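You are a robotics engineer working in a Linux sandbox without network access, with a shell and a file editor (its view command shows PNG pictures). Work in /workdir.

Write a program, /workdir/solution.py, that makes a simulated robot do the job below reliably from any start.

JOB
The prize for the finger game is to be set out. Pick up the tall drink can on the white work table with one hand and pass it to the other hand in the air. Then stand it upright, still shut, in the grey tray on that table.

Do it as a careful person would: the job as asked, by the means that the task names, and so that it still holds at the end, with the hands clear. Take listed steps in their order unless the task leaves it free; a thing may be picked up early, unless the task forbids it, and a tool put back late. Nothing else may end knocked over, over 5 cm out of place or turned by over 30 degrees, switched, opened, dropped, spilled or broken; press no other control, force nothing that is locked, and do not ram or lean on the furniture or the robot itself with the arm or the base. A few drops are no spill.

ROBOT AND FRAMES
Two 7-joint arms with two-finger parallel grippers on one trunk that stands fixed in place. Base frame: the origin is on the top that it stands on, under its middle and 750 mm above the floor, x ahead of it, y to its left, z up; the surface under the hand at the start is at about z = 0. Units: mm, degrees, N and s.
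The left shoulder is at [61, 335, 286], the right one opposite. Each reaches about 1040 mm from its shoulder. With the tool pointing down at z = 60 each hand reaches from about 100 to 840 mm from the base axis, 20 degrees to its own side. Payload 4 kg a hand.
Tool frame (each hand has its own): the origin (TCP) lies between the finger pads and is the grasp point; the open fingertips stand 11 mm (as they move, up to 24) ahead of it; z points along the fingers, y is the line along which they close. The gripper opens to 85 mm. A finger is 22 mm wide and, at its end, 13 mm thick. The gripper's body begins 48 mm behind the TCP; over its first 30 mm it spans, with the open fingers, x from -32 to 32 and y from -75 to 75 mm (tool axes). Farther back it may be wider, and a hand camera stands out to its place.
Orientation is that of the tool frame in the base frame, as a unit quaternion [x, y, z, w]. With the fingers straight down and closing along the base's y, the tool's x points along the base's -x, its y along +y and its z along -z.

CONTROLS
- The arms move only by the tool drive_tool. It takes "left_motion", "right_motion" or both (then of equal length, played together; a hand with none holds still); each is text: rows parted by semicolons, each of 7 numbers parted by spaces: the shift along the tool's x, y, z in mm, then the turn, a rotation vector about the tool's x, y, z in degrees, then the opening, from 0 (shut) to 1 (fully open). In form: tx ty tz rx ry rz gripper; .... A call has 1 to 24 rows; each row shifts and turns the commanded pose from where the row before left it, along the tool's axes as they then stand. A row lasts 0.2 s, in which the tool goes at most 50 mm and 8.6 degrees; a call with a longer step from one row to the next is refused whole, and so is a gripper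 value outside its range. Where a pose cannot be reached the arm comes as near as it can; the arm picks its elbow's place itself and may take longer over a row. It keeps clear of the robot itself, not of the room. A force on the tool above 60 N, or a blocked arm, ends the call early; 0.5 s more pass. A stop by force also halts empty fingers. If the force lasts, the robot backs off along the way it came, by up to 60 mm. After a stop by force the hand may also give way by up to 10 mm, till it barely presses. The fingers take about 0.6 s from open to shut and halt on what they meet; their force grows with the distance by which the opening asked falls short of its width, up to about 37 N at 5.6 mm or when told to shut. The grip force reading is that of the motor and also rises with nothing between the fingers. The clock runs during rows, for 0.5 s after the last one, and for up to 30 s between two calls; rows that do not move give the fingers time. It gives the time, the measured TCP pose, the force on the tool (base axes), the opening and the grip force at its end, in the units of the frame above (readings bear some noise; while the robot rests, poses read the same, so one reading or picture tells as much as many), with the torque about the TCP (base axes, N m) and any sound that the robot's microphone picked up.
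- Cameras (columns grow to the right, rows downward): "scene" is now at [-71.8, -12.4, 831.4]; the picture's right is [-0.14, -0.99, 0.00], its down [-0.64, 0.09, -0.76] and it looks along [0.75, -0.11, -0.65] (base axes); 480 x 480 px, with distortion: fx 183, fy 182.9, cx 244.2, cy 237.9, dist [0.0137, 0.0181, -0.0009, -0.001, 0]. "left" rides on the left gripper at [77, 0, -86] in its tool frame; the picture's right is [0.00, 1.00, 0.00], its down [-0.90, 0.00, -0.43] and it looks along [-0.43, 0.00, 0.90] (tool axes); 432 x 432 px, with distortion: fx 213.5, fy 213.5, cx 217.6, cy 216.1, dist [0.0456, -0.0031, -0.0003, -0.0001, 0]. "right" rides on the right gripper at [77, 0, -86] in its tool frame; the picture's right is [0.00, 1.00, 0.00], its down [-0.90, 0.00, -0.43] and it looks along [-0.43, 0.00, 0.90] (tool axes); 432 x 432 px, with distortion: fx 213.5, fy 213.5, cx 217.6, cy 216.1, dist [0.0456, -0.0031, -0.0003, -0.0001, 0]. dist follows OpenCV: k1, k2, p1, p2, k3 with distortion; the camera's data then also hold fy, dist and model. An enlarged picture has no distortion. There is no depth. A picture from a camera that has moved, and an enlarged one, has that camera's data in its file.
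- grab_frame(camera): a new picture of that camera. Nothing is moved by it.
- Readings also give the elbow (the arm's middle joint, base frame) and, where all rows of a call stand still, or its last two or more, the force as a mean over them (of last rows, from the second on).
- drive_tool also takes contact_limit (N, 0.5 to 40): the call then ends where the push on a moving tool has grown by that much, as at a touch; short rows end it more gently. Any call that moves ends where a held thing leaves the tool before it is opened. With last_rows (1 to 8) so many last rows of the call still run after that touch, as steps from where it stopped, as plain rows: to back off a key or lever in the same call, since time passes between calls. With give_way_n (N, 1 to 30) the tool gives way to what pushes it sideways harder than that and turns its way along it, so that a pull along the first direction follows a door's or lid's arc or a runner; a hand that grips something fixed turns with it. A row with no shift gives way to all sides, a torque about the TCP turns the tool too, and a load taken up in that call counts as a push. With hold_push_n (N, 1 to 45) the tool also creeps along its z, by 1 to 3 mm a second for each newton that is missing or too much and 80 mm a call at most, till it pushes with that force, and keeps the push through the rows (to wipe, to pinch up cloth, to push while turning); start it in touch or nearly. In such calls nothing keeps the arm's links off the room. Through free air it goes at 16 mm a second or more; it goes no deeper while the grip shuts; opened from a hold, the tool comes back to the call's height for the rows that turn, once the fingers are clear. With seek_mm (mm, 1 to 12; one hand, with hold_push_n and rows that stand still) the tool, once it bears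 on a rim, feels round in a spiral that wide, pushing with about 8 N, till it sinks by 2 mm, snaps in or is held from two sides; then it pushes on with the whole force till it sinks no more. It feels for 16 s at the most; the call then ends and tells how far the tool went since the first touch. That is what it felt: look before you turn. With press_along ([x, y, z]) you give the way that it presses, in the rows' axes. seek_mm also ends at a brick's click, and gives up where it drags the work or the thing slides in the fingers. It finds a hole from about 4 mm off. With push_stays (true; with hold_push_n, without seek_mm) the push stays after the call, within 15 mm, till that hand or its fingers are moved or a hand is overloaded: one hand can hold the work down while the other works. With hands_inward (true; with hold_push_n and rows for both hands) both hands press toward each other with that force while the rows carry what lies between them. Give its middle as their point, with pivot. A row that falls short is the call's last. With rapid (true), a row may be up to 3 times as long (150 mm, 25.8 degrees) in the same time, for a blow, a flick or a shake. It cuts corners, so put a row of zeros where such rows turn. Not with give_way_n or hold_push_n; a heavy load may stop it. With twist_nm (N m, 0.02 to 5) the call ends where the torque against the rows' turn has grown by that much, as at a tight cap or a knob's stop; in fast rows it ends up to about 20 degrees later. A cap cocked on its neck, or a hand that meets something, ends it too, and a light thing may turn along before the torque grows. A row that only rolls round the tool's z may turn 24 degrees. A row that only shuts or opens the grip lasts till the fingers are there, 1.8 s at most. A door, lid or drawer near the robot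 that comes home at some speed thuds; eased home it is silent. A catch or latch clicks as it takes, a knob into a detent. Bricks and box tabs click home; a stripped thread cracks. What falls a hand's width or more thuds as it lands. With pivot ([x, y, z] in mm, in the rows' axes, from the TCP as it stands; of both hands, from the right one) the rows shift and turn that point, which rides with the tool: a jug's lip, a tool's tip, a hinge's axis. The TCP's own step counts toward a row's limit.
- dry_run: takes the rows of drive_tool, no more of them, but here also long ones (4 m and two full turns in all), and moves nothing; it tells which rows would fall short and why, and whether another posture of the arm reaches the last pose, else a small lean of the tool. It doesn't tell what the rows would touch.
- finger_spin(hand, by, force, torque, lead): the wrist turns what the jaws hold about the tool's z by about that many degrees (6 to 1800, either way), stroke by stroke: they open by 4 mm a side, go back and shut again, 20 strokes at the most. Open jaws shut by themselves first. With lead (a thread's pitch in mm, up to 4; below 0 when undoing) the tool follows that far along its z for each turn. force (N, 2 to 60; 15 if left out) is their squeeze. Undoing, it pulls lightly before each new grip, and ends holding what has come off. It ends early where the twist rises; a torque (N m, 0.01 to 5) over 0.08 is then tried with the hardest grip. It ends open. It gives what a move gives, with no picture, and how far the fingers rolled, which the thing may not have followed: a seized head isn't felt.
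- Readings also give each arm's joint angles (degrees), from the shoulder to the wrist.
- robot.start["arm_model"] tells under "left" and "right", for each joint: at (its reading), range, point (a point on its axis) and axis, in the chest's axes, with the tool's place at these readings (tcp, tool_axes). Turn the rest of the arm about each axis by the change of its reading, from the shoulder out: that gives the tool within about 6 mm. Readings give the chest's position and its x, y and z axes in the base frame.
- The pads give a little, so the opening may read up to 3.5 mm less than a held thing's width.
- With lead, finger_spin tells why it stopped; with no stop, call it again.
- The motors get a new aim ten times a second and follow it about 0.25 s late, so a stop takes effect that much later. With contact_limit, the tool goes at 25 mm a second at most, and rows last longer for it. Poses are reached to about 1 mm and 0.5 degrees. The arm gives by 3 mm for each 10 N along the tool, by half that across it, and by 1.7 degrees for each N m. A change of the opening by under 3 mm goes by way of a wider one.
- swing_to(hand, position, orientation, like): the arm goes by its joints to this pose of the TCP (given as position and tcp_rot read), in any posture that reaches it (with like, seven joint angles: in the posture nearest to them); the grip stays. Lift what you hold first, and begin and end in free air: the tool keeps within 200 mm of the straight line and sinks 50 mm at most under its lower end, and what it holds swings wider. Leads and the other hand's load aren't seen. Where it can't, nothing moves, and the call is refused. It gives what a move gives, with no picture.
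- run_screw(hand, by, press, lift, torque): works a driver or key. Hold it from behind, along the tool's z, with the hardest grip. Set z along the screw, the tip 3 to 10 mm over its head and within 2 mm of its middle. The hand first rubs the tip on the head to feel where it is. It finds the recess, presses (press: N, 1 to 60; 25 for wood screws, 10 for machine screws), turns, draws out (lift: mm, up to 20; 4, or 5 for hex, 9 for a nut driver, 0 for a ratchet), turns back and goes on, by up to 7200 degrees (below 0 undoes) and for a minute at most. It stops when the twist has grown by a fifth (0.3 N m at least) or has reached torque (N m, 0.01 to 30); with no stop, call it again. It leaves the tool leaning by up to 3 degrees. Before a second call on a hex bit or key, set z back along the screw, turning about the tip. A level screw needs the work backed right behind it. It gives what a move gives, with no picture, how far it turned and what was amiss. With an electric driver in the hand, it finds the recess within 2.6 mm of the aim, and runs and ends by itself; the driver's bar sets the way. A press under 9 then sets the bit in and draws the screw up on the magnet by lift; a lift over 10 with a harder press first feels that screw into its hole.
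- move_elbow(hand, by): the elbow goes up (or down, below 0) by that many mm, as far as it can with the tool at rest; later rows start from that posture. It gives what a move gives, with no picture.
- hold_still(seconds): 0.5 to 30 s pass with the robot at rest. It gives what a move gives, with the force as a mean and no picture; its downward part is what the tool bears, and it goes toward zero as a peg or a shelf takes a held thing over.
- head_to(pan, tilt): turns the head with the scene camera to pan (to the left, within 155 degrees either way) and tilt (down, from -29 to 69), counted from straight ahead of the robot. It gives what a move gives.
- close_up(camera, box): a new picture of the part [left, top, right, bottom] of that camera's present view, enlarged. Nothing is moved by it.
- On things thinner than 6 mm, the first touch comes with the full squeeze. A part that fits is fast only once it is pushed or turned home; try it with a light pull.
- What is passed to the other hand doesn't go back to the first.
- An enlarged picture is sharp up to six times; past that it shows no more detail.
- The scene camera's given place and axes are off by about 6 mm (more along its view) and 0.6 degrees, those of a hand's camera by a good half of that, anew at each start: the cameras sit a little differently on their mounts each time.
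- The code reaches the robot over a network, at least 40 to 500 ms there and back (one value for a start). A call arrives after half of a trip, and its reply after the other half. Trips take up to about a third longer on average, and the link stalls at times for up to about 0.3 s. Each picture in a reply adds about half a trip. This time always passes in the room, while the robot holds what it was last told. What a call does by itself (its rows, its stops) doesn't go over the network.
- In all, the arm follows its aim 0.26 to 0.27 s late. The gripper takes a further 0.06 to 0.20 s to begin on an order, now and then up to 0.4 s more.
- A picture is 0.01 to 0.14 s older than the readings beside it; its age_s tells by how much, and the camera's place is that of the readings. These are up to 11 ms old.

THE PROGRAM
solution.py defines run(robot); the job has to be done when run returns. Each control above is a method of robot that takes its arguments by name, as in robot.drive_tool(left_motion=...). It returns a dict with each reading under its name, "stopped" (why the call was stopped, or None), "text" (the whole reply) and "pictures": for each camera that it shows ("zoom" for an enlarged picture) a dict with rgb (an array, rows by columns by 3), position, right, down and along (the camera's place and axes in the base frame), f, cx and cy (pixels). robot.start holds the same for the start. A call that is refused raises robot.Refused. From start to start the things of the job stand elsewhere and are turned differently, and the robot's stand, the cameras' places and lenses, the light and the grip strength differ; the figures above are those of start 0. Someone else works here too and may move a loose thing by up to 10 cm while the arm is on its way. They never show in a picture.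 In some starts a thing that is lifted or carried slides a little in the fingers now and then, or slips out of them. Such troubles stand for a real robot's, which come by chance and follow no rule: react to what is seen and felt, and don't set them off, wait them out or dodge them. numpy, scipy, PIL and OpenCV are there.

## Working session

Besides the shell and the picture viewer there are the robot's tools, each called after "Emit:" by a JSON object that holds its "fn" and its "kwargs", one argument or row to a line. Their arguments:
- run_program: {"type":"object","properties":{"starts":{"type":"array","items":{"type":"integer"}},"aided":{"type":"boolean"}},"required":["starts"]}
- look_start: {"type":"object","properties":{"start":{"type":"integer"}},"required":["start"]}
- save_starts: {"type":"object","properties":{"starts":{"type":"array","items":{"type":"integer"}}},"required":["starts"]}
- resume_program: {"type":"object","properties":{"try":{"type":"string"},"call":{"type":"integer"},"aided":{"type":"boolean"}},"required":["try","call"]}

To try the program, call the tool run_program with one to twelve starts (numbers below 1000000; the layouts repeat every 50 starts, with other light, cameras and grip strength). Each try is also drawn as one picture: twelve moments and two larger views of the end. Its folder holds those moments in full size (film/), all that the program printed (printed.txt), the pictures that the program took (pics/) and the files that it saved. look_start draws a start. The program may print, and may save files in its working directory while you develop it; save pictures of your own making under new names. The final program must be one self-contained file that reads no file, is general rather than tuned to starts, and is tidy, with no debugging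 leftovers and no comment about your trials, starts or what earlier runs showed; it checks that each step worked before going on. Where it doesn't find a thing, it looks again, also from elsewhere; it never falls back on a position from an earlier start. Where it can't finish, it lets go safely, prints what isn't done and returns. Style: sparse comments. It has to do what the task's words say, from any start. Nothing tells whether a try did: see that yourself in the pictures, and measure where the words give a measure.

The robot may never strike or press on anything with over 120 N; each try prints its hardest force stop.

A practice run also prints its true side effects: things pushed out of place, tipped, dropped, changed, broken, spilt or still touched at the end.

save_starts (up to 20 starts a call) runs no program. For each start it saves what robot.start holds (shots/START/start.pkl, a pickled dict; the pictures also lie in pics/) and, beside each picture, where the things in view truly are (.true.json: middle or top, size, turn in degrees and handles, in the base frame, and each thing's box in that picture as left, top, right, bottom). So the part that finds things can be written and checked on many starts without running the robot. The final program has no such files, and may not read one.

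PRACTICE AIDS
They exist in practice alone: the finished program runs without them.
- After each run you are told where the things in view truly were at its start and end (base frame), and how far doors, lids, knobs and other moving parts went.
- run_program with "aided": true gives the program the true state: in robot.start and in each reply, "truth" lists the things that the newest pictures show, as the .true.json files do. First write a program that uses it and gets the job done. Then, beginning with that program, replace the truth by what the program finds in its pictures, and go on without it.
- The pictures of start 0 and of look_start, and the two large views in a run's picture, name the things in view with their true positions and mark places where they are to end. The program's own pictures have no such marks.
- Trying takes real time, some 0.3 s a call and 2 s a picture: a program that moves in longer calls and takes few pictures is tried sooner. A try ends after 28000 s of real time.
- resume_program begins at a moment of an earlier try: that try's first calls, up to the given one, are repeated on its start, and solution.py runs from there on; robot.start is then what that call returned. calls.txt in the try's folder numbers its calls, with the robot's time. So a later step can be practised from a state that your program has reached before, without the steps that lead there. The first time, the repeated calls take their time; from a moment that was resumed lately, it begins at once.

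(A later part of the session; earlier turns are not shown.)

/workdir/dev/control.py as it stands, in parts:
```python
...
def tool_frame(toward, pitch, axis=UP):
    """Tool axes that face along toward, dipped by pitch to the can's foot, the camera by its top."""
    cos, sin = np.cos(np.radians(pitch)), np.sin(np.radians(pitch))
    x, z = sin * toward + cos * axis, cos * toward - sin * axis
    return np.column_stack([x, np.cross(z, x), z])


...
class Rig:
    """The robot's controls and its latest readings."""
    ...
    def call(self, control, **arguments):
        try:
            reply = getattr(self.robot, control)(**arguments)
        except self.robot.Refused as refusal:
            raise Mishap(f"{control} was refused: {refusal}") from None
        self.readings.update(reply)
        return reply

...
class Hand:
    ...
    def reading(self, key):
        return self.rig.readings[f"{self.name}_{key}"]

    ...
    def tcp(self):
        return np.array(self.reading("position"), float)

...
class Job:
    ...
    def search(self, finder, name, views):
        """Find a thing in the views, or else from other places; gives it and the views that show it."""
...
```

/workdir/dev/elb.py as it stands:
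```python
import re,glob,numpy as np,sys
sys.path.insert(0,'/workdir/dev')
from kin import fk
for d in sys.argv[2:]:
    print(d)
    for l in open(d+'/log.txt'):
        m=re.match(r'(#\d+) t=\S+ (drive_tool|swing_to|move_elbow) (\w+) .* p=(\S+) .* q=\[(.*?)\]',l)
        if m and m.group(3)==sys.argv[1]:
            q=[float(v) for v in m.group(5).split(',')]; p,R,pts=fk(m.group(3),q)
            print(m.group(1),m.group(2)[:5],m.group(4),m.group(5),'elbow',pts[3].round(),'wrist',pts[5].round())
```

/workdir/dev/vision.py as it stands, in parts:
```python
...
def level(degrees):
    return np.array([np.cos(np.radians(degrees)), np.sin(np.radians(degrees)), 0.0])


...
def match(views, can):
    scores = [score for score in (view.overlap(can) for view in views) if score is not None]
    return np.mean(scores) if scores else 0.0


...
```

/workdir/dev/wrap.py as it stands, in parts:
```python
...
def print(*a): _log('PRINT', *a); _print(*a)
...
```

Emit:
{"fn": "run_program", "kwargs": {
  "starts": [210,211,212,213,215,217,219,221,222,225,226,227]
}}

```text
start 210: the program ran to its end; ended at 135 s after 88 calls; force stops 0; side effects: none; picture: runs/013_start210/film.png
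truly, at the start (base frame, mm): beer can middle [653.0, -268.0, 84.0], turned -111.0 degrees; print tray top [510.0, 161.0, 3.0], turned -90.0 degrees; ring pull middle [654.0, -268.0, 165.0], turned -111.0 degrees; printed block middle [385.0, 110.0, 11.0], turned -86.0 degrees; tumbler middle [500.0, -400.0, 46.0], turned -90.0 degrees; sponge middle [385.0, -285.0, 16.0]; glue stick middle [530.0, -520.0, 49.0], turned -90.0 degrees; scrap cup middle [340.0, -420.0, 33.0], turned -90.0 degrees; support scrap middle [357.0, -420.0, 10.0], turned -10.0 degrees; support scrap middle [332.0, -434.0, 10.0], turned -50.0 degrees; printed gear middle [238.0, 75.0, 9.0], turned -73.0 degrees; kitchen scale middle [260.0, 310.0, 9.0], turned -90.0 degrees; printed gear middle [210.0, 120.0, 9.0], turned -90.0 degrees; sanding block middle [210.0, -270.0, 15.0], turned 5.0 degrees; printed gear middle [190.0, 68.0, 9.0], turned -56.0 degrees; pliers middle [238.0, -157.0, 8.0], turned -20.0 degrees
truly, at the end (base frame, mm): beer can middle [504.0, 173.0, 88.0], turned -55.0 degrees; print tray top [510.0, 161.0, 3.0], turned -90.0 degrees; ring pull middle [505.0, 173.0, 169.0], turned -55.0 degrees; kitchen scale middle [260.0, 310.0, 9.0], turned -90.0 degrees; tumbler middle [500.0, -400.0, 46.0], turned -90.0 degrees; printed block middle [385.0, 110.0, 11.0], turned -86.0 degrees; sponge middle [385.0, -285.0, 16.0]; kitchen scale tare button middle [174.0, 255.0, 19.0], slid to -0.0 (shut 0.0, open 2.0); glue stick middle [530.0, -520.0, 49.0], turned -90.0 degrees; hex key middle [250.0, 510.0, 3.0], turned -10.0 degrees; printed gear middle [210.0, 120.0, 9.0], turned -90.0 degrees; printed gear middle [238.0, 75.0, 9.0], turned -73.0 degrees; support scrap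 middle [357.0, -420.0, 10.0], turned -10.0 degrees; scrap cup middle [340.0, -420.0, 33.0], turned -90.0 degrees; printed gear middle [190.0, 68.0, 9.0], turned -56.0 degrees
truly, parts that move: kitchen scale tare button slides from 0 (shut) to 2 (open) mm: -0 at the start, -0 to -0 on the way, -0 at the end; bed cleaner bottle trigger turns from 0 (shut) to 20 (open) degrees: -0 at the start, -0 to -0 on the way, -0 at the end
The can was passed from the right hand to the left and stands in the tray.

start 211: the program ran to its end; ended at 115 s after 84 calls; force stops 0; side effects: none; picture: runs/013_start211/film.png
truly, at the start (base frame, mm): beer can middle [640.0, -201.0, 84.0], turned -69.0 degrees; print tray top [510.0, 111.0, 3.0], turned -90.0 degrees; ring pull middle [641.0, -201.0, 165.0], turned -69.0 degrees; sponge middle [385.0, -335.0, 16.0]; tumbler middle [500.0, -450.0, 46.0], turned -90.0 degrees; scrap cup middle [340.0, -470.0, 33.0], turned -90.0 degrees; support scrap middle [357.0, -470.0, 10.0], turned -10.0 degrees; support scrap middle [332.0, -456.0, 10.0], turned -90.0 degrees; printed block middle [385.0, 60.0, 11.0], turned -86.0 degrees; support scrap middle [332.0, -484.0, 10.0], turned -50.0 degrees; sanding block middle [210.0, -320.0, 15.0], turned 5.0 degrees; pliers middle [238.0, -208.0, 8.0], turned -20.0 degrees; glue stick middle [530.0, -570.0, 49.0], turned -90.0 degrees; kitchen scale middle [260.0, 260.0, 9.0], turned -90.0 degrees; printed gear middle [238.0, 25.0, 9.0], turned -73.0 degrees; printed gear middle [210.0, 70.0, 9.0], turned -90.0 degrees
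truly, at the end (base frame, mm): beer can middle [504.0, 112.0, 88.0], turned -17.0 degrees; print tray top [510.0, 111.0, 3.0], turned -90.0 degrees; ring pull middle [504.0, 113.0, 169.0], turned -17.0 degrees; kitchen scale middle [260.0, 260.0, 9.0], turned -90.0 degrees; printed block middle [385.0, 60.0, 11.0], turned -86.0 degrees; tumbler middle [500.0, -450.0, 46.0], turned -90.0 degrees; sponge middle [385.0, -335.0, 16.0]; kitchen scale tare button middle [174.0, 205.0, 19.0], slid to -0.0 (shut 0.0, open 2.0); hex key middle [250.0, 460.0, 3.0], turned -10.0 degrees; printed gear middle [210.0, 70.0, 9.0], turned -90.0 degrees; printed gear middle [238.0, 25.0, 9.0], turned -73.0 degrees; glue stick middle [530.0, -570.0, 49.0], turned -90.0 degrees; printed gear middle [190.0, 18.0, 9.0], turned -56.0 degrees; scrap cup middle [340.0, -470.0, 33.0], turned -90.0 degrees
truly, parts that move: kitchen scale tare button slides from 0 (shut) to 2 (open) mm: -0 at the start, -0 to -0 on the way, -0 at the end
The can was passed from the right hand to the left and stands in the tray.

start 212: the program ran to its end; ended at 106 s after 88 calls; force stops 0; side effects: none; picture: runs/013_start212/film.png
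truly, at the start (base frame, mm): beer can middle [643.0, -230.0, 84.0], turned -64.0 degrees; print tray top [510.0, 111.0, 3.0], turned -90.0 degrees; bed cleaner bottle trigger middle [480.0, -739.0, 180.0], turned to -0.0 degrees (shut 0.0, open 20.0); bed cleaner bottle middle [490.0, -710.0, 112.0], turned 70.0 degrees; index card middle [320.0, -685.0, 1.0], turned -104.0 degrees; rubber stamp middle [200.0, -600.0, 39.0], turned -90.0 degrees; glue stick middle [530.0, -570.0, 49.0], turned -90.0 degrees; printed block middle [385.0, 60.0, 11.0], turned -86.0 degrees; scrap cup middle [340.0, -470.0, 33.0], turned -90.0 degrees; support scrap middle [357.0, -470.0, 10.0], turned -10.0 degrees; support scrap middle [332.0, -456.0, 10.0], turned -90.0 degrees; tumbler middle [500.0, -450.0, 46.0], turned -90.0 degrees; marker pen middle [195.0, -460.0, 9.0], turned -78.0 degrees; printed gear middle [238.0, 25.0, 9.0], turned -73.0 degrees; printed gear middle [210.0, 70.0, 9.0], turned -90.0 degrees; kitchen scale middle [260.0, 260.0, 9.0], turned -90.0 degrees
truly, at the end (base frame, mm): beer can middle [516.0, 116.0, 88.0], turned -10.0 degrees; print tray top [510.0, 111.0, 3.0], turned -90.0 degrees; ring pull middle [516.0, 117.0, 169.0], turned -10.0 degrees; kitchen scale middle [260.0, 260.0, 9.0], turned -90.0 degrees; printed block middle [385.0, 60.0, 11.0], turned -86.0 degrees; tumbler middle [500.0, -450.0, 46.0], turned -90.0 degrees; sponge middle [385.0, -335.0, 16.0]; kitchen scale tare button middle [174.0, 205.0, 19.0], slid to -0.0 (shut 0.0, open 2.0); hex key middle [250.0, 460.0, 3.0], turned -10.0 degrees; printed gear middle [210.0, 70.0, 9.0], turned -90.0 degrees; printed gear middle [238.0, 25.0, 9.0], turned -73.0 degrees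; glue stick middle [530.0, -570.0, 49.0], turned -90.0 degrees; scrap cup middle [340.0, -470.0, 33.0], turned -90.0 degrees; printed gear middle [190.0, 18.0, 9.0], turned -56.0 degrees; pliers middle [238.0, -207.0, 8.0], turned -20.0 degrees
truly, parts that move: bed cleaner bottle trigger turns from 0 (shut) to 20 (open) degrees: -0 at the start, -0 to -0 on the way, -0 at the end; kitchen scale tare button slides from 0 (shut) to 2 (open) mm: -0 at the start, -0 to -0 on the way, -0 at the end
The can was passed from the right hand to the left and stands in the tray.

start 213: the program ran to its end; ended at 114 s after 84 calls; force stops 0; side effects: none; picture: runs/013_start213/film.png
truly, at the start (base frame, mm): beer can middle [706.0, -132.0, 84.0], turned 143.0 degrees; print tray top [510.0, 161.0, 3.0], turned -90.0 degrees; ring pull middle [706.0, -133.0, 165.0], turned 143.0 degrees; printed block middle [385.0, 110.0, 11.0], turned -86.0 degrees; sponge middle [385.0, -285.0, 16.0]; tumbler middle [500.0, -400.0, 46.0], turned -90.0 degrees; kitchen scale middle [260.0, 310.0, 9.0], turned -90.0 degrees; printed gear middle [210.0, 120.0, 9.0], turned -90.0 degrees; printed gear middle [238.0, 75.0, 9.0], turned -73.0 degrees; kitchen scale tare button middle [174.0, 255.0, 19.0], slid to -0.0 (shut 0.0, open 2.0); scrap cup middle [340.0, -420.0, 33.0], turned -90.0 degrees; support scrap middle [357.0, -420.0, 10.0], turned -10.0 degrees; support scrap middle [332.0, -406.0, 10.0], turned -90.0 degrees; printed gear middle [190.0, 68.0, 9.0], turned -56.0 degrees; glue stick middle [530.0, -520.0, 49.0], turned -90.0 degrees; support scrap middle [332.0, -434.0, 10.0], turned -50.0 degrees
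truly, at the end (base frame, mm): beer can middle [515.0, 162.0, 88.0], turned -161.0 degrees; print tray top [510.0, 161.0, 3.0], turned -90.0 degrees; ring pull middle [515.0, 161.0, 169.0], turned -161.0 degrees; tumbler middle [500.0, -400.0, 46.0], turned -90.0 degrees; kitchen scale middle [260.0, 310.0, 9.0], turned -90.0 degrees; printed block middle [385.0, 110.0, 11.0], turned -86.0 degrees; sponge middle [385.0, -285.0, 16.0]; kitchen scale tare button middle [174.0, 255.0, 19.0], slid to -0.0 (shut 0.0, open 2.0); glue stick middle [530.0, -520.0, 49.0], turned -90.0 degrees; printed gear middle [210.0, 120.0, 9.0], turned -90.0 degrees; hex key middle [250.0, 510.0, 3.0], turned -10.0 degrees; printed gear middle [238.0, 75.0, 9.0], turned -73.0 degrees; support scrap middle [357.0, -420.0, 10.0], turned -10.0 degrees; scrap cup middle [340.0, -420.0, 33.0], turned -90.0 degrees; printed gear middle [190.0, 68.0, 9.0], turned -56.0 degrees
truly, parts that move: kitchen scale tare button slides from 0 (shut) to 2 (open) mm: -0 at the start, -0 to -0 on the way, -0 at the end; bed cleaner bottle trigger turns from 0 (shut) to 20 (open) degrees: -0 at the start, -0 to -0 on the way, -0 at the end
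The can was passed from the right hand to the left and stands in the tray.

start 215: the program ran to its end; ended at 118 s after 88 calls; force stops 0; side effects: none; picture: runs/013_start215/film.png
truly, at the start (base frame, mm): beer can middle [718.0, -26.0, 84.0], turned -178.0 degrees; print tray top [560.0, 211.0, 3.0], turned -90.0 degrees; printed block middle [435.0, 160.0, 11.0], turned -86.0 degrees; kitchen scale middle [310.0, 360.0, 9.0], turned -90.0 degrees; sponge middle [435.0, -235.0, 16.0]; ring pull middle [718.0, -27.0, 165.0], turned -178.0 degrees; pliers middle [288.0, -108.0, 8.0], turned -20.0 degrees; printed gear middle [260.0, 170.0, 9.0], turned -90.0 degrees; printed gear middle [288.0, 125.0, 9.0], turned -73.0 degrees; sanding block middle [260.0, -220.0, 15.0], turned 5.0 degrees; tumbler middle [550.0, -350.0, 46.0], turned -90.0 degrees; printed gear middle [240.0, 118.0, 9.0], turned -56.0 degrees; scrap cup middle [390.0, -370.0, 33.0], turned -90.0 degrees; hex key middle [300.0, 560.0, 3.0], turned -10.0 degrees; support scrap middle [382.0, -384.0, 10.0], turned -50.0 degrees; marker pen middle [245.0, -360.0, 9.0], turned -78.0 degrees
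truly, at the end (base frame, mm): beer can middle [555.0, 214.0, 88.0], turned -120.0 degrees; print tray top [560.0, 211.0, 3.0], turned -90.0 degrees; ring pull middle [556.0, 214.0, 169.0], turned -120.0 degrees; tumbler middle [550.0, -350.0, 46.0], turned -90.0 degrees; kitchen scale middle [310.0, 360.0, 9.0], turned -90.0 degrees; sponge middle [435.0, -235.0, 16.0]; printed block middle [435.0, 160.0, 11.0], turned -86.0 degrees; glue stick middle [580.0, -470.0, 49.0], turned -90.0 degrees; kitchen scale tare button middle [224.0, 305.0, 19.0], slid to -0.0 (shut 0.0, open 2.0); scrap cup middle [390.0, -370.0, 33.0], turned -90.0 degrees; printed gear middle [260.0, 170.0, 9.0], turned -90.0 degrees; printed gear middle [288.0, 125.0, 9.0], turned -73.0 degrees; hex key middle [300.0, 560.0, 3.0], turned -10.0 degrees; printed gear middle [240.0, 118.0, 9.0], turned -56.0 degrees; bed cleaner bottle middle [540.0, -610.0, 112.0], turned 70.0 degrees; bed cleaner bottle trigger middle [529.0, -639.0, 180.0], turned to -0.0 degrees (shut 0.0, open 20.0)
truly, parts that move: bed cleaner bottle trigger turns from 0 (shut) to 20 (open) degrees: -0 at the start, -0 to -0 on the way, -0 at the end; kitchen scale tare button slides from 0 (shut) to 2 (open) mm: -0 at the start, -0 to -0 on the way, -0 at the end
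The can was passed from the right hand to the left and stands in the tray.

start 217: the program ran to its end; ended at 132 s after 86 calls; force stops 0; side effects: none; picture: runs/013_start217/film.png
truly, at the start (base frame, mm): beer can middle [789.0, -196.0, 84.0], turned -38.0 degrees; print tray top [510.0, 161.0, 3.0], turned -90.0 degrees; printed block middle [385.0, 110.0, 11.0], turned -86.0 degrees; sponge middle [385.0, -285.0, 16.0]; tumbler middle [500.0, -400.0, 46.0], turned -90.0 degrees; scrap cup middle [340.0, -420.0, 33.0], turned -90.0 degrees; printed gear middle [238.0, 75.0, 9.0], turned -73.0 degrees; ring pull middle [789.0, -195.0, 165.0], turned -39.0 degrees; support scrap middle [357.0, -420.0, 10.0], turned -10.0 degrees; support scrap middle [332.0, -406.0, 10.0], turned -90.0 degrees; printed gear middle [210.0, 120.0, 9.0], turned -90.0 degrees; support scrap middle [332.0, -434.0, 10.0], turned -50.0 degrees; glue stick middle [530.0, -520.0, 49.0], turned -90.0 degrees; printed gear middle [190.0, 68.0, 9.0], turned -56.0 degrees; kitchen scale middle [260.0, 310.0, 9.0], turned -90.0 degrees; sanding block middle [210.0, -270.0, 15.0], turned 5.0 degrees
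truly, at the end (base frame, mm): beer can middle [508.0, 165.0, 88.0], turned 28.0 degrees; print tray top [510.0, 161.0, 3.0], turned -90.0 degrees; ring pull middle [507.0, 165.0, 169.0], turned 28.0 degrees; tumbler middle [500.0, -400.0, 46.0], turned -90.0 degrees; kitchen scale middle [260.0, 310.0, 9.0], turned -90.0 degrees; printed block middle [385.0, 110.0, 11.0], turned -86.0 degrees; sponge middle [385.0, -285.0, 16.0]; kitchen scale tare button middle [174.0, 255.0, 19.0], slid to -0.0 (shut 0.0, open 2.0); glue stick middle [530.0, -520.0, 49.0], turned -90.0 degrees; hex key middle [250.0, 510.0, 3.0], turned -10.0 degrees; printed gear middle [210.0, 120.0, 9.0], turned -90.0 degrees; printed gear middle [238.0, 75.0, 9.0], turned -73.0 degrees; support scrap middle [357.0, -420.0, 10.0], turned -10.0 degrees; scrap cup middle [340.0, -420.0, 33.0], turned -90.0 degrees; printed gear middle [190.0, 68.0, 9.0], turned -56.0 degrees; bed cleaner bottle middle [490.0, -660.0, 112.0], turned 70.0 degrees
truly, parts that move: kitchen scale tare button slides from 0 (shut) to 2 (open) mm: -0 at the start, -0 to -0 on the way, -0 at the end; bed cleaner bottle trigger turns from 0 (shut) to 20 (open) degrees: -0 at the start, -0 to -0 on the way, -0 at the end
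The can was passed from the right hand to the left and stands in the tray.

start 219: the program ran to its end; ended at 138 s after 88 calls; force stops 0; side effects: none; picture: runs/013_start219/film.png
truly, at the start (base frame, mm): beer can middle [792.0, -66.0, 84.0], turned 90.0 degrees; print tray top [560.0, 161.0, 3.0], turned -90.0 degrees; sponge middle [435.0, -285.0, 16.0]; tumbler middle [550.0, -400.0, 46.0], turned -90.0 degrees; printed block middle [435.0, 110.0, 11.0], turned -86.0 degrees; scrap cup middle [390.0, -420.0, 33.0], turned -90.0 degrees; support scrap middle [407.0, -420.0, 10.0], turned -10.0 degrees; pliers middle [288.0, -158.0, 8.0], turned -20.0 degrees; sanding block middle [260.0, -270.0, 15.0], turned 5.0 degrees; kitchen scale middle [310.0, 310.0, 9.0], turned -90.0 degrees; support scrap middle [382.0, -434.0, 10.0], turned -50.0 degrees; glue stick middle [580.0, -520.0, 49.0], turned -90.0 degrees; printed gear middle [260.0, 120.0, 9.0], turned -90.0 degrees; printed gear middle [288.0, 75.0, 9.0], turned -73.0 degrees; marker pen middle [245.0, -410.0, 9.0], turned -78.0 degrees; printed gear middle [240.0, 68.0, 9.0], turned -56.0 degrees
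truly, at the end (base frame, mm): beer can middle [577.0, 162.0, 88.0], turned 155.0 degrees; print tray top [560.0, 161.0, 3.0], turned -90.0 degrees; ring pull middle [577.0, 161.0, 169.0], turned 155.0 degrees; tumbler middle [550.0, -400.0, 46.0], turned -90.0 degrees; kitchen scale middle [310.0, 310.0, 9.0], turned -90.0 degrees; printed block middle [435.0, 110.0, 11.0], turned -86.0 degrees; sponge middle [435.0, -285.0, 16.0]; kitchen scale tare button middle [224.0, 255.0, 19.0], slid to -0.0 (shut 0.0, open 2.0); glue stick middle [580.0, -520.0, 49.0], turned -90.0 degrees; scrap cup middle [390.0, -420.0, 33.0], turned -90.0 degrees; printed gear middle [260.0, 120.0, 9.0], turned -90.0 degrees; printed gear middle [288.0, 75.0, 9.0], turned -73.0 degrees; hex key middle [300.0, 510.0, 3.0], turned -10.0 degrees; printed gear middle [240.0, 68.0, 9.0], turned -56.0 degrees; sanding block middle [260.0, -270.0, 15.0], turned 5.0 degrees; pliers middle [288.0, -158.0, 8.0], turned -20.0 degrees
truly, parts that move: bed cleaner bottle trigger turns from 0 (shut) to 20 (open) degrees: -0 at the start, -0 to -0 on the way, -0 at the end; kitchen scale tare button slides from 0 (shut) to 2 (open) mm: -0 at the start, -0 to -0 on the way, -0 at the end
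The can was passed from the right hand to the left and stands in the tray.

start 221: the program ran to its end; ended at 128 s after 88 calls; force stops 0; side effects: none; picture: runs/013_start221/film.png
truly, at the start (base frame, mm): beer can middle [871.0, -83.0, 84.0], turned -157.0 degrees; print tray top [510.0, 111.0, 3.0], turned -90.0 degrees; printed block middle [385.0, 60.0, 11.0], turned -86.0 degrees; kitchen scale middle [260.0, 260.0, 9.0], turned -90.0 degrees; sponge middle [385.0, -335.0, 16.0]; printed gear middle [238.0, 25.0, 9.0], turned -73.0 degrees; printed gear middle [210.0, 70.0, 9.0], turned -90.0 degrees; kitchen scale tare button middle [174.0, 205.0, 19.0], slid to -0.0 (shut 0.0, open 2.0); pliers middle [238.0, -208.0, 8.0], turned -20.0 degrees; printed gear middle [190.0, 18.0, 9.0], turned -56.0 degrees; sanding block middle [210.0, -320.0, 15.0], turned 5.0 degrees; tumbler middle [500.0, -450.0, 46.0], turned -90.0 degrees; scrap cup middle [340.0, -470.0, 33.0], turned -90.0 degrees; support scrap middle [357.0, -470.0, 10.0], turned -10.0 degrees; hex key middle [250.0, 460.0, 3.0], turned -10.0 degrees; support scrap middle [332.0, -484.0, 10.0], turned -50.0 degrees
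truly, at the end (base frame, mm): beer can middle [516.0, 121.0, 88.0], turned -92.0 degrees; print tray top [510.0, 111.0, 3.0], turned -90.0 degrees; ring pull middle [517.0, 121.0, 169.0], turned -92.0 degrees; kitchen scale middle [260.0, 260.0, 9.0], turned -90.0 degrees; printed block middle [385.0, 60.0, 11.0], turned -86.0 degrees; tumbler middle [500.0, -450.0, 46.0], turned -90.0 degrees; sponge middle [385.0, -335.0, 16.0]; kitchen scale tare button middle [174.0, 205.0, 19.0], slid to -0.0 (shut 0.0, open 2.0); hex key middle [250.0, 460.0, 3.0], turned -10.0 degrees; printed gear middle [210.0, 70.0, 9.0], turned -90.0 degrees; glue stick middle [530.0, -570.0, 49.0], turned -90.0 degrees; printed gear middle [238.0, 25.0, 9.0], turned -73.0 degrees; scrap cup middle [340.0, -470.0, 33.0], turned -90.0 degrees; printed gear middle [190.0, 18.0, 9.0], turned -56.0 degrees; pliers middle [238.0, -208.0, 8.0], turned -20.0 degrees
truly, parts that move: kitchen scale tare button slides from 0 (shut) to 2 (open) mm: -0 at the start, -0 to -0 on the way, -0 at the end
The can was passed from the right hand to the left and stands in the tray.

start 222: the program ran to its end; ended at 117 s after 86 calls; force stops 0; side effects: none; picture: runs/013_start222/film.png
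truly, at the start (base frame, mm): beer can middle [826.0, 9.0, 84.0], turned 96.0 degrees; print tray top [510.0, 161.0, 3.0], turned -90.0 degrees; sponge middle [385.0, -285.0, 16.0]; printed block middle [385.0, 110.0, 11.0], turned -86.0 degrees; pliers middle [238.0, -158.0, 8.0], turned -20.0 degrees; printed gear middle [238.0, 75.0, 9.0], turned -73.0 degrees; tumbler middle [500.0, -400.0, 46.0], turned -90.0 degrees; sanding block middle [210.0, -270.0, 15.0], turned 5.0 degrees; printed gear middle [190.0, 68.0, 9.0], turned -56.0 degrees; scrap cup middle [340.0, -420.0, 33.0], turned -90.0 degrees; printed gear middle [210.0, 120.0, 9.0], turned -90.0 degrees; kitchen scale middle [260.0, 310.0, 9.0], turned -90.0 degrees; hex key middle [250.0, 510.0, 3.0], turned -10.0 degrees
truly, at the end (base frame, mm): beer can middle [517.0, 165.0, 88.0], turned 155.0 degrees; print tray top [510.0, 161.0, 3.0], turned -90.0 degrees; ring pull middle [516.0, 164.0, 169.0], turned 155.0 degrees; tumbler middle [500.0, -400.0, 46.0], turned -90.0 degrees; kitchen scale middle [260.0, 310.0, 9.0], turned -90.0 degrees; printed block middle [385.0, 110.0, 11.0], turned -86.0 degrees; sponge middle [385.0, -285.0, 16.0]; kitchen scale tare button middle [174.0, 255.0, 19.0], slid to -0.0 (shut 0.0, open 2.0); glue stick middle [530.0, -520.0, 49.0], turned -90.0 degrees; hex key middle [250.0, 510.0, 3.0], turned -10.0 degrees; printed gear middle [210.0, 120.0, 9.0], turned -90.0 degrees; printed gear middle [238.0, 75.0, 9.0], turned -73.0 degrees; scrap cup middle [340.0, -420.0, 33.0], turned -90.0 degrees; printed gear middle [190.0, 68.0, 9.0], turned -56.0 degrees; bed cleaner bottle middle [490.0, -660.0, 112.0], turned 70.0 degrees
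truly, parts that move: bed cleaner bottle trigger turns from 0 (shut) to 20 (open) degrees: -0 at the start, -0 to -0 on the way, -0 at the end; kitchen scale tare button slides from 0 (shut) to 2 (open) mm: -0 at the start, -0 to -0 on the way, -0 at the end
The can was passed from the right hand to the left and stands in the tray.

start 225: the program ran to its end; ended at 132 s after 125 calls; force stops 0; side effects: none; picture: runs/013_start225/film.png
truly, at the start (base frame, mm): beer can middle [665.0, -267.0, 84.0], turned -99.0 degrees; print tray top [510.0, 111.0, 3.0], turned -90.0 degrees; ring pull middle [666.0, -267.0, 165.0], turned -99.0 degrees; tumbler middle [500.0, -450.0, 46.0], turned -90.0 degrees; sponge middle [385.0, -335.0, 16.0]; glue stick middle [530.0, -570.0, 49.0], turned -90.0 degrees; printed block middle [385.0, 60.0, 11.0], turned -86.0 degrees; scrap cup middle [340.0, -470.0, 33.0], turned -90.0 degrees; support scrap middle [357.0, -470.0, 10.0], turned -10.0 degrees; support scrap middle [332.0, -456.0, 10.0], turned -90.0 degrees; support scrap middle [332.0, -484.0, 10.0], turned -50.0 degrees; printed gear middle [238.0, 25.0, 9.0], turned -73.0 degrees; kitchen scale middle [260.0, 260.0, 9.0], turned -90.0 degrees; bed cleaner bottle middle [490.0, -710.0, 112.0], turned 70.0 degrees; printed gear middle [210.0, 70.0, 9.0], turned -90.0 degrees; sanding block middle [210.0, -320.0, 15.0], turned 5.0 degrees
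truly, at the end (base frame, mm): beer can middle [506.0, 114.0, 88.0], turned -38.0 degrees; print tray top [510.0, 111.0, 3.0], turned -90.0 degrees; ring pull middle [506.0, 115.0, 169.0], turned -38.0 degrees; kitchen scale middle [260.0, 260.0, 9.0], turned -90.0 degrees; printed block middle [385.0, 60.0, 11.0], turned -86.0 degrees; tumbler middle [500.0, -450.0, 46.0], turned -90.0 degrees; sponge middle [385.0, -335.0, 16.0]; kitchen scale tare button middle [174.0, 205.0, 19.0], slid to -0.0 (shut 0.0, open 2.0); hex key middle [250.0, 460.0, 3.0], turned -10.0 degrees; printed gear middle [210.0, 70.0, 9.0], turned -90.0 degrees; printed gear middle [238.0, 25.0, 9.0], turned -73.0 degrees; glue stick middle [530.0, -570.0, 49.0], turned -90.0 degrees; printed gear middle [190.0, 18.0, 9.0], turned -56.0 degrees; scrap cup middle [340.0, -470.0, 33.0], turned -90.0 degrees; pliers middle [238.0, -208.0, 8.0], turned -20.0 degrees
truly, parts that move: kitchen scale tare button slides from 0 (shut) to 2 (open) mm: -0 at the start, -0 to -0 on the way, -0 at the end; bed cleaner bottle trigger turns from 0 (shut) to 20 (open) degrees: -0 at the start, -0 to -0 on the way, -0 at the end
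Taking it up again: the can slid so far that the right hand needs a new grip.
The can was passed from the right hand to the left and stands in the tray.

start 226: the program ran to its end; ended at 154 s after 119 calls; force stops 0; side effects: none; picture: runs/013_start226/film.png
truly, at the start (base frame, mm): beer can middle [867.0, -50.0, 84.0], turned 121.0 degrees; print tray top [545.0, 89.0, 3.0], turned 92.0 degrees; sponge middle [385.0, -285.0, 16.0]; tumbler middle [500.0, -400.0, 46.0], turned -90.0 degrees; printed block middle [385.0, 110.0, 11.0], turned -86.0 degrees; scrap cup middle [340.0, -420.0, 33.0], turned -90.0 degrees; support scrap middle [357.0, -420.0, 10.0], turned -10.0 degrees; support scrap middle [332.0, -406.0, 10.0], turned -90.0 degrees; kitchen scale middle [260.0, 310.0, 9.0], turned -90.0 degrees; support scrap middle [332.0, -434.0, 10.0], turned -50.0 degrees; glue stick middle [530.0, -520.0, 49.0], turned -90.0 degrees; sanding block middle [210.0, -270.0, 15.0], turned 5.0 degrees; pliers middle [238.0, -157.0, 8.0], turned -20.0 degrees; printed gear middle [238.0, 75.0, 9.0], turned -73.0 degrees; printed gear middle [210.0, 120.0, 9.0], turned -90.0 degrees; kitchen scale tare button middle [174.0, 255.0, 19.0], slid to -0.0 (shut 0.0, open 2.0)
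truly, at the end (base frame, mm): beer can middle [544.0, 86.0, 88.0], turned -161.0 degrees; print tray top [545.0, 89.0, 3.0], turned 92.0 degrees; ring pull middle [544.0, 85.0, 169.0], turned -161.0 degrees; printed block middle [385.0, 110.0, 11.0], turned -86.0 degrees; tumbler middle [500.0, -400.0, 46.0], turned -90.0 degrees; sponge middle [385.0, -285.0, 16.0]; glue stick middle [530.0, -520.0, 49.0], turned -90.0 degrees; kitchen scale middle [260.0, 310.0, 9.0], turned -90.0 degrees; printed gear middle [238.0, 75.0, 9.0], turned -73.0 degrees; printed gear middle [210.0, 120.0, 9.0], turned -90.0 degrees; scrap cup middle [340.0, -420.0, 33.0], turned -90.0 degrees; kitchen scale tare button middle [174.0, 255.0, 19.0], slid to -0.0 (shut 0.0, open 2.0); printed gear middle [190.0, 68.0, 9.0], turned -56.0 degrees; bed cleaner bottle middle [490.0, -660.0, 112.0], turned 70.0 degrees; hex key middle [250.0, 510.0, 3.0], turned -10.0 degrees; bed cleaner bottle trigger middle [480.0, -689.0, 180.0], turned to -0.0 degrees (shut 0.0, open 20.0)
truly, parts that move: kitchen scale tare button slides from 0 (shut) to 2 (open) mm: -0 at the start, -0 to -0 on the way, -0 at the end; bed cleaner bottle trigger turns from 0 (shut) to 20 (open) degrees: -0 at the start, -0 to -0 on the way, -0 at the end
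Taking it up again: the can slipped out of the right hand.
The can was passed from the right hand to the left and stands in the tray.

start 227: the program ran to its end; ended at 112 s after 90 calls; force stops 0; side effects: none; picture: runs/013_start227/film.png
truly, at the start (base frame, mm): beer can middle [826.0, 37.0, 84.0], turned -26.0 degrees; print tray top [560.0, 161.0, 3.0], turned -90.0 degrees; kitchen scale middle [310.0, 310.0, 9.0], turned -90.0 degrees; printed block middle [435.0, 110.0, 11.0], turned -86.0 degrees; sponge middle [435.0, -285.0, 16.0]; pliers middle [288.0, -158.0, 8.0], turned -20.0 degrees; sanding block middle [260.0, -270.0, 15.0], turned 5.0 degrees; printed gear middle [260.0, 120.0, 9.0], turned -90.0 degrees; printed gear middle [288.0, 75.0, 9.0], turned -73.0 degrees; hex key middle [300.0, 510.0, 3.0], turned -10.0 degrees; tumbler middle [550.0, -400.0, 46.0], turned -90.0 degrees; scrap cup middle [390.0, -420.0, 33.0], turned -90.0 degrees; support scrap middle [407.0, -420.0, 10.0], turned -10.0 degrees; printed gear middle [240.0, 68.0, 9.0], turned -56.0 degrees; support scrap middle [382.0, -434.0, 10.0], turned -50.0 degrees; marker pen middle [245.0, -410.0, 9.0], turned -78.0 degrees
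truly, at the end (base frame, mm): beer can middle [558.0, 169.0, 88.0], turned 40.0 degrees; print tray top [560.0, 161.0, 3.0], turned -90.0 degrees; ring pull middle [557.0, 170.0, 169.0], turned 40.0 degrees; tumbler middle [550.0, -400.0, 46.0], turned -90.0 degrees; kitchen scale middle [310.0, 310.0, 9.0], turned -90.0 degrees; sponge middle [435.0, -285.0, 16.0]; printed block middle [435.0, 110.0, 11.0], turned -86.0 degrees; kitchen scale tare button middle [224.0, 255.0, 19.0], slid to -0.0 (shut 0.0, open 2.0); glue stick middle [580.0, -520.0, 49.0], turned -90.0 degrees; scrap cup middle [390.0, -420.0, 33.0], turned -90.0 degrees; printed gear middle [260.0, 120.0, 9.0], turned -90.0 degrees; hex key middle [300.0, 510.0, 3.0], turned -10.0 degrees; printed gear middle [288.0, 75.0, 9.0], turned -73.0 degrees; printed gear middle [240.0, 68.0, 9.0], turned -56.0 degrees; sanding block middle [260.0, -270.0, 15.0], turned 5.0 degrees; pliers middle [288.0, -158.0, 8.0], turned -20.0 degrees
truly, parts that move: bed cleaner bottle trigger turns from 0 (shut) to 20 (open) degrees: -0 at the start, -0 to -0 on the way, -0 at the end; kitchen scale tare button slides from 0 (shut) to 2 (open) mm: -0 at the start, -0 to -0 on the way, -0 at the end
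The can was passed from the right hand to the left and stands in the tray.
```

```bash
cd /workdir/dev; python sum.py ../runs/013_* | cut -c1-600; grep -h "move_elbow" ../runs/013*/log.txt | cut -c1-200; grep -h " follow " ../runs/013*/log.txt | python -c "
import sys,re,numpy as np
X=np.array([[float(v) for v in re.search(r'sh=(\S+) m=(\S+) d=(\S+)',l).groups()] for l in sys.stdin]); print('follow share, match, d: min',X.min(0),'max',X.max(0))"; grep -h " can \[" ../runs/013*/log.txt | grep -o "m=\S*" | sort | sed -n '1,3p'
```

```text
013_start210 gf33 | 
013_start211 gf33 | 
013_start212 gf42 | 
013_start213 gf26 | 
013_start215 gf34 | 
013_start217 gf25 | 
013_start219 gf42 | 
013_start221 gf32 | 
013_start222 gf38 | 
013_start225 gf33 | PRINT Taking it up again: the can slid so far that the right hand needs a new grip.
013_start226 gf29 | PRINT Taking it up again: the can slipped out of the right hand.
013_start227 gf28 | #6 swing#6 swing_to REFUSED it found no way there; nothing moved
#47 t=63.9 move_elbow left n=1 ask=0.0 p=[577,-5,176] F=[0.5,0.1,0.2] op=85.3 gf=0.0 q=[-27,68,-53,111,73,-28,5] can=[]tNone tray=[]None  left hand out of reach, approached as far as the arm can: row 
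follow share, match, d: min [0.64 0.44 0.  ] max [1.09 0.83 3.  ]
m=0.55
m=0.58
m=0.58
```

View /workdir/runs/013_start226/film.png

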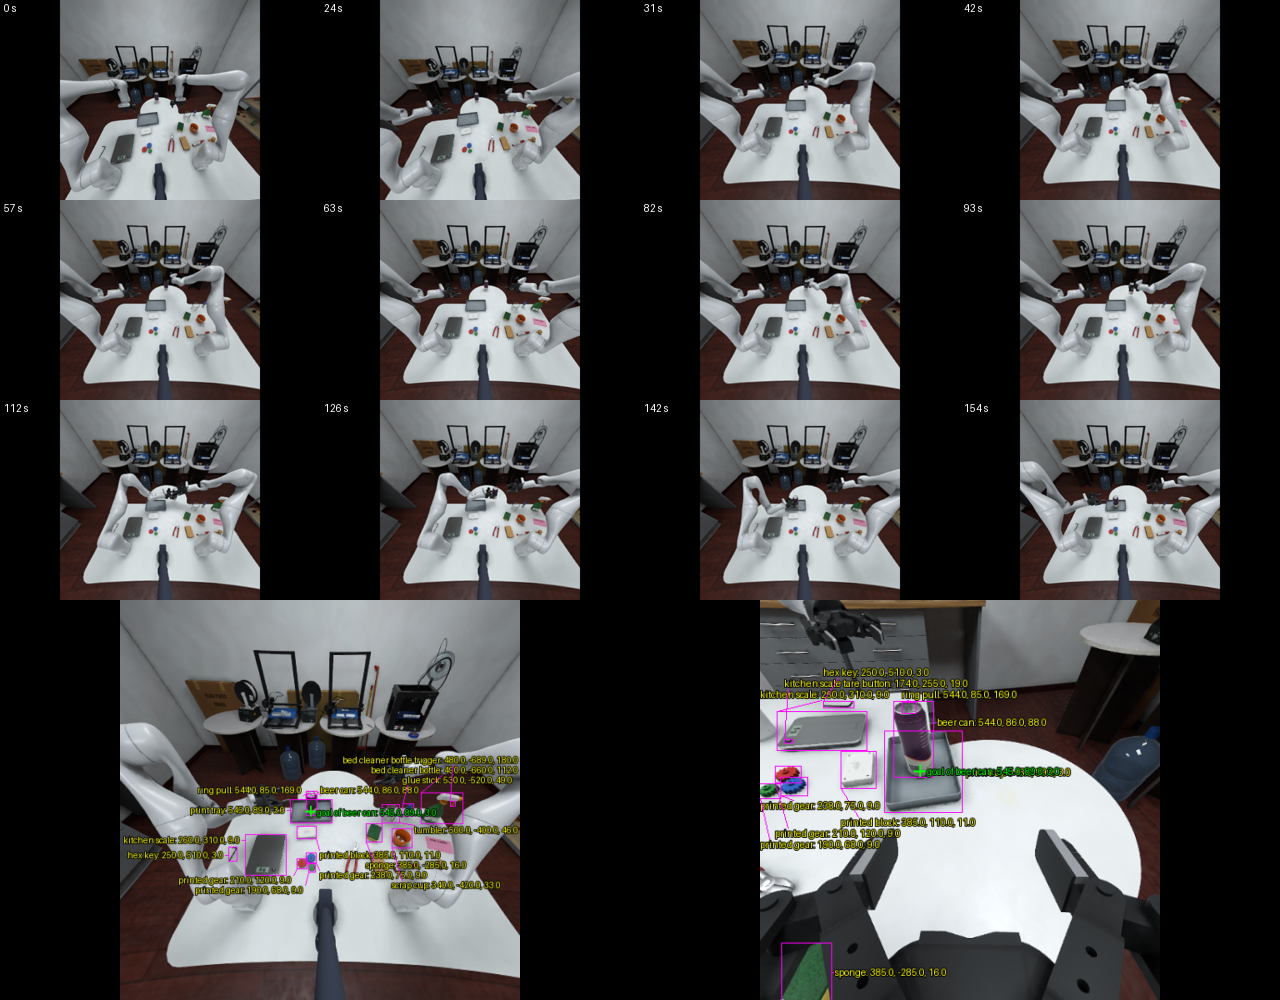

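```bash
cd /workdir/dev; cat > grip.py <<'E'
import re,sys
for d in sys.argv[1:]:
    last={'left':0,'right':0}; mx=0; seq={'left':[],'right':[]}
    for l in open(d+'/log.txt'):
        m=re.match(r'#\d+ t=\S+ drive_tool (\w+) n=(\d+) ask=(\S+) .* op=(\S+) gf=(\S+)',l)
        if m:
            last[m.group(1)]=float(m.group(5)); mx=max(mx,sum(last.values()))
            s=seq[m.group(1)]
            if float(m.group(3))<85 and (not s or s[-1][0]!=m.group(3)): s.append((m.group(3),m.group(4),m.group(5)))
    print(d[-12:],'sum %.0f'%mx,*[k[0]+' '+' '.join('%s/%s'%x[1:] for x in v[:3]) for k,v in seq.items()])
E
python grip.py ../runs/013*; head -12 ../runs/013_start227/log.txt | cut -c1-150; python elb.py left ../runs/013_start227
```

```text
013_start210 sum 60 l 64.3/10.0 63.6/27.0 r 64.7/16.9 64.8/32.9
013_start211 sum 57 l 65.1/16.8 63.6/24.5 r 64.7/17.3 64.4/32.9
013_start212 sum 66 l 63.4/16.6 62.1/24.3 r 64.0/17.1 63.2/42.0
013_start213 sum 49 l 64.2/7.6 63.8/14.6 63.7/24.6 r 64.2/6.9 63.5/17.4 63.5/25.0
013_start215 sum 56 l 63.5/10.0 62.4/21.3 r 65.1/20.1 64.7/34.5
013_start217 sum 48 l 64.4/11.8 64.0/23.6 r 65.5/14.8 64.7/24.4
013_start219 sum 57 l 64.1/16.7 63.5/27.6 r 64.5/16.5 63.9/41.2
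013_start221 sum 63 l 64.9/10.9 64.2/18.9 63.3/30.4 r 64.9/10.7 64.5/18.8 63.6/32.4
013_start222 sum 59 l 63.9/14.9 63.8/36.5 r 64.9/21.5
013_start225 sum 62 l 64.1/12.7 63.3/30.6 r 64.3/14.8 63.5/31.5 64.2/12.7
013_start226 sum 56 l 64.4/13.8 64.2/28.9 r 65.2/17.1 64.9/28.6 64.5/13.1
013_start227 sum 53 l 64.6/11.4 64.6/26.8 r 65.2/13.8 64.5/26.1
/workdir/runs/013_start227
#1 t=2.0 drive_tool left n=7 ask=85.0 p=[466,280,288] F=[0.2,-0.7,-0.3] op=85.3 gf=0.0 q=[-38,31,-72,91,30,80,144] can=[]tNone tray=[]None 
#2 t=3.5 drive_tool left n=4 ask=85.0 p=[467,278,379] F=[0.2,0.2,0.2] op=85.3 gf=0.0 q=[-37,28,-73,77,26,94,148] can=[]tNone tray=[]None 
#3 t=4.7 drive_tool right n=3 ask=85.0 p=[465,-185,330] F=[0.9,-0.4,-0.6] op=85.3 gf=0.2 q=[-8,21,-40,82,13,82,148] can=[]tNone tray=[]None 
#4 t=15.6 swing_to right n=1 ask=0.0 p=[560,-270,320] F=[-1.1,-0.6,-0.3] op=85.3 gf=0.0 q=[-45,13,-31,124,90,-37,-53] can=[]tNone tray=[]None 
#5 t=16.4 drive_tool left n=1 ask=85.0 p=[475,271,377] F=[0,0,-0.7] op=85.3 gf=0.1 q=[-34,29,-72,75,27,95,147] can=[]tNone tray=[]None 
#6 swing_to REFUSED it found no way there; nothing moved
#7 t=21.2 swing_to left n=1 ask=0.0 p=[500,250,300] F=[-0.4,-0.1,-0.8] op=85.3 gf=0.1 q=[-80,55,-83,126,-41,17,111] can=[]tNone tray=[]None 
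#8 t=22.4 head_to right n=1 ask=0.0 p=[560,-270,320] F=[-0.1,-0.5,0] op=85.3 gf=0.1 q=[-45,13,-31,124,90,-37,-53] can=[]tNone tray=[]None 
   v01 can [824,39,85] t0.0 m=0.73 0.6s
   v02 tray [556,172] 91
   spot [620,-112]
../runs/013_start227
#1 drive [466,280,288] -38,31,-72,91,30,80,144 elbow [221. 468. 650.] wrist [465. 277. 598.]
#2 drive [467,278,379] -37,28,-73,77,26,94,148 elbow [207. 453. 660.] wrist [470. 282. 683.]
#5 drive [475,271,377] -34,29,-72,75,27,95,147 elbow [219. 449. 657.] wrist [478. 273. 685.]
#7 swing [500,250,300] -80,55,-83,126,-41,17,111 elbow [108. 668. 532.] wrist [334. 489. 406.]
#46 drive [577,-5,176] -35,90,-80,111,-29,-7,123 elbow [399. 580. 292.] wrist [473. 278. 248.]
#47 move_ [577,-5,176] -27,68,-53,111,73,-28,5 elbow [402. 513. 448.] wrist [474. 283. 247.]
#51 drive [603,-62,165] -18,71,-52,104,67,-28,8 elbow [434. 460. 428.] wrist [498. 224. 230.]
#55 drive [617,-110,153] -11,74,-52,98,64,-28,9 elbow [454. 415. 407.] wrist [511. 172. 215.]
#59 drive [618,-109,153] -11,74,-52,98,64,-28,9 elbow [454. 415. 407.] wrist [511. 172. 215.]
#60 drive [618,-109,153] -12,74,-52,97,65,-27,9 elbow [453. 421. 407.] wrist [519. 180. 216.]
#67 drive [616,-107,168] -13,74,-53,98,66,-28,8 elbow [451. 428. 407.] wrist [516. 184. 219.]
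#71 drive [582,60,167] -28,67,-44,123,50,-48,26 elbow [397. 517. 454.] wrist [410. 311. 217.]
#75 drive [555,173,167] -44,64,-41,131,60,-48,24 elbow [326. 596. 474.] wrist [359. 405. 227.]
#79 drive [555,172,96] -42,75,-36,127,62,-52,31 elbow [357. 606. 398.] wrist [362. 405. 157.]
#80 drive [555,172,90] -42,76,-35,127,62,-52,31 elbow [358. 607. 391.] wrist [358. 406. 149.]
#84 drive [555,172,90] -42,76,-35,127,62,-52,31 elbow [358. 607. 391.] wrist [358. 406. 149.]
#85 drive [518,217,102] -51,74,-33,131,72,-51,28 elbow [309. 648. 405.] wrist [323. 451. 160.]
#86 drive [462,286,252] -72,45,-42,137,95,-51,-8 elbow [144. 612. 586.] wrist [269. 516. 314.]
```

```bash
cd /workdir/dev; cp ../solution.py /tmp/sol_013.py; head -8 ../runs/013_start227/calls.txt | cut -c1-150; cat vision.py control.py > ../solution.py; cat >> ../solution.py <<'E'

def run(robot):
    job=Job.__new__(Job); rig=Rig.__new__(Rig); rig.robot=robot; rig.readings=dict(robot.start); rig.hands=[]
    h=Hand(rig, "left", 85.0, 12.0, ([500, 250, 300], -55, 20), [-25, 45, -10, 125, 70, -60, 10])
    tool=tool_frame(level(-55),20); tcp=np.array([500,250,300.])
    def sw(**o):
        try: r=rig.call("swing_to", hand='left', position=tcp.tolist(), orientation=Rotation.from_matrix(tool).as_quat().tolist(), **o); print('ok',o,r['time'],r['left_joint angles'],r['left_elbow'])
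        except Mishap as m: print(o,m)
    print(h.reading('joint angles'))
    sw(like=h.posture); sw(like=h.posture); sw(); sw(like=h.posture)
    r=rig.call('move_elbow',hand='left',by=200); print(r['left_joint angles'],r['left_elbow'])
E
```

```text
1 2.0 s drive_tool
2 3.5 s drive_tool
3 4.7 s drive_tool
4 15.6 s swing_to
5 16.4 s drive_tool
6 21.2 s swing_to
7 22.4 s head_to
8 22.4 s grab_frame
```

Emit:
{"fn": "resume_program", "kwargs": {
  "try": "013_start227",
  "call": 5
}}

```text
start 227: the program ran to its end; ended at 29 s after 5 calls; force stops 0; side effects: none; picture: runs/014_start227/film.png
truly, at the start (base frame, mm): beer can middle [826.0, 37.0, 84.0], turned -26.0 degrees; print tray top [560.0, 161.0, 3.0], turned -90.0 degrees; kitchen scale middle [310.0, 310.0, 9.0], turned -90.0 degrees; printed block middle [435.0, 110.0, 11.0], turned -86.0 degrees; sponge middle [435.0, -285.0, 16.0]; pliers middle [288.0, -158.0, 8.0], turned -20.0 degrees; sanding block middle [260.0, -270.0, 15.0], turned 5.0 degrees; printed gear middle [260.0, 120.0, 9.0], turned -90.0 degrees; printed gear middle [288.0, 75.0, 9.0], turned -73.0 degrees; hex key middle [300.0, 510.0, 3.0], turned -10.0 degrees; tumbler middle [550.0, -400.0, 46.0], turned -90.0 degrees; scrap cup middle [390.0, -420.0, 33.0], turned -90.0 degrees; support scrap middle [407.0, -420.0, 10.0], turned -10.0 degrees; printed gear middle [240.0, 68.0, 9.0], turned -56.0 degrees; support scrap middle [382.0, -434.0, 10.0], turned -50.0 degrees; marker pen middle [245.0, -410.0, 9.0], turned -78.0 degrees
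truly, at the end (base frame, mm): beer can middle [826.0, 37.0, 84.0], turned -26.0 degrees; print tray top [560.0, 161.0, 3.0], turned -90.0 degrees; tumbler middle [550.0, -400.0, 46.0], turned -90.0 degrees; printed block middle [435.0, 110.0, 11.0], turned -86.0 degrees; sponge middle [435.0, -285.0, 16.0]; kitchen scale middle [310.0, 310.0, 9.0], turned -90.0 degrees; glue stick middle [580.0, -520.0, 49.0], turned -90.0 degrees; scrap cup middle [390.0, -420.0, 33.0], turned -90.0 degrees; printed gear middle [260.0, 120.0, 9.0], turned -90.0 degrees; printed gear middle [288.0, 75.0, 9.0], turned -73.0 degrees; ring pull middle [826.0, 37.0, 165.0], turned -26.0 degrees; sanding block middle [260.0, -270.0, 15.0], turned 5.0 degrees; hex key middle [300.0, 510.0, 3.0], turned -10.0 degrees; printed gear middle [240.0, 68.0, 9.0], turned -56.0 degrees; pliers middle [288.0, -158.0, 8.0], turned -20.0 degrees; bed cleaner bottle trigger middle [529.0, -689.0, 180.0], turned to -0.0 degrees (shut 0.0, open 20.0)
truly, parts that move: bed cleaner bottle trigger turns from 0 (shut) to 20 (open) degrees: -0 at the start, -0 to -0 on the way, -0 at the end
[-33.9, 28.8, -72.2, 75.0, 27.3, 94.8, 146.5]
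{'like': [-25, 45, -10, 125, 70, -60, 10]} swing_to was refused: it found no way there; nothing moved
ok {'like': [-25, 45, -10, 125, 70, -60, 10]} 26.8 [-32.6, 21.9, -2.9, 127.5, 96.9, -69.4, -32.8] [188.0, 417.2, 677.0]
ok {} 27.6 [-32.6, 21.9, -2.9, 127.5, 96.9, -69.4, -32.8] [188.0, 417.2, 677.0]
ok {'like': [-25, 45, -10, 125, 70, -60, 10]} 28.5 [-32.6, 21.9, -2.9, 127.5, 96.9, -69.4, -32.8] [188.0, 417.2, 677.0]
[-32.6, 21.9, -2.9, 127.5, 96.9, -69.4, -32.8] [188.0, 417.2, 677.0]
```

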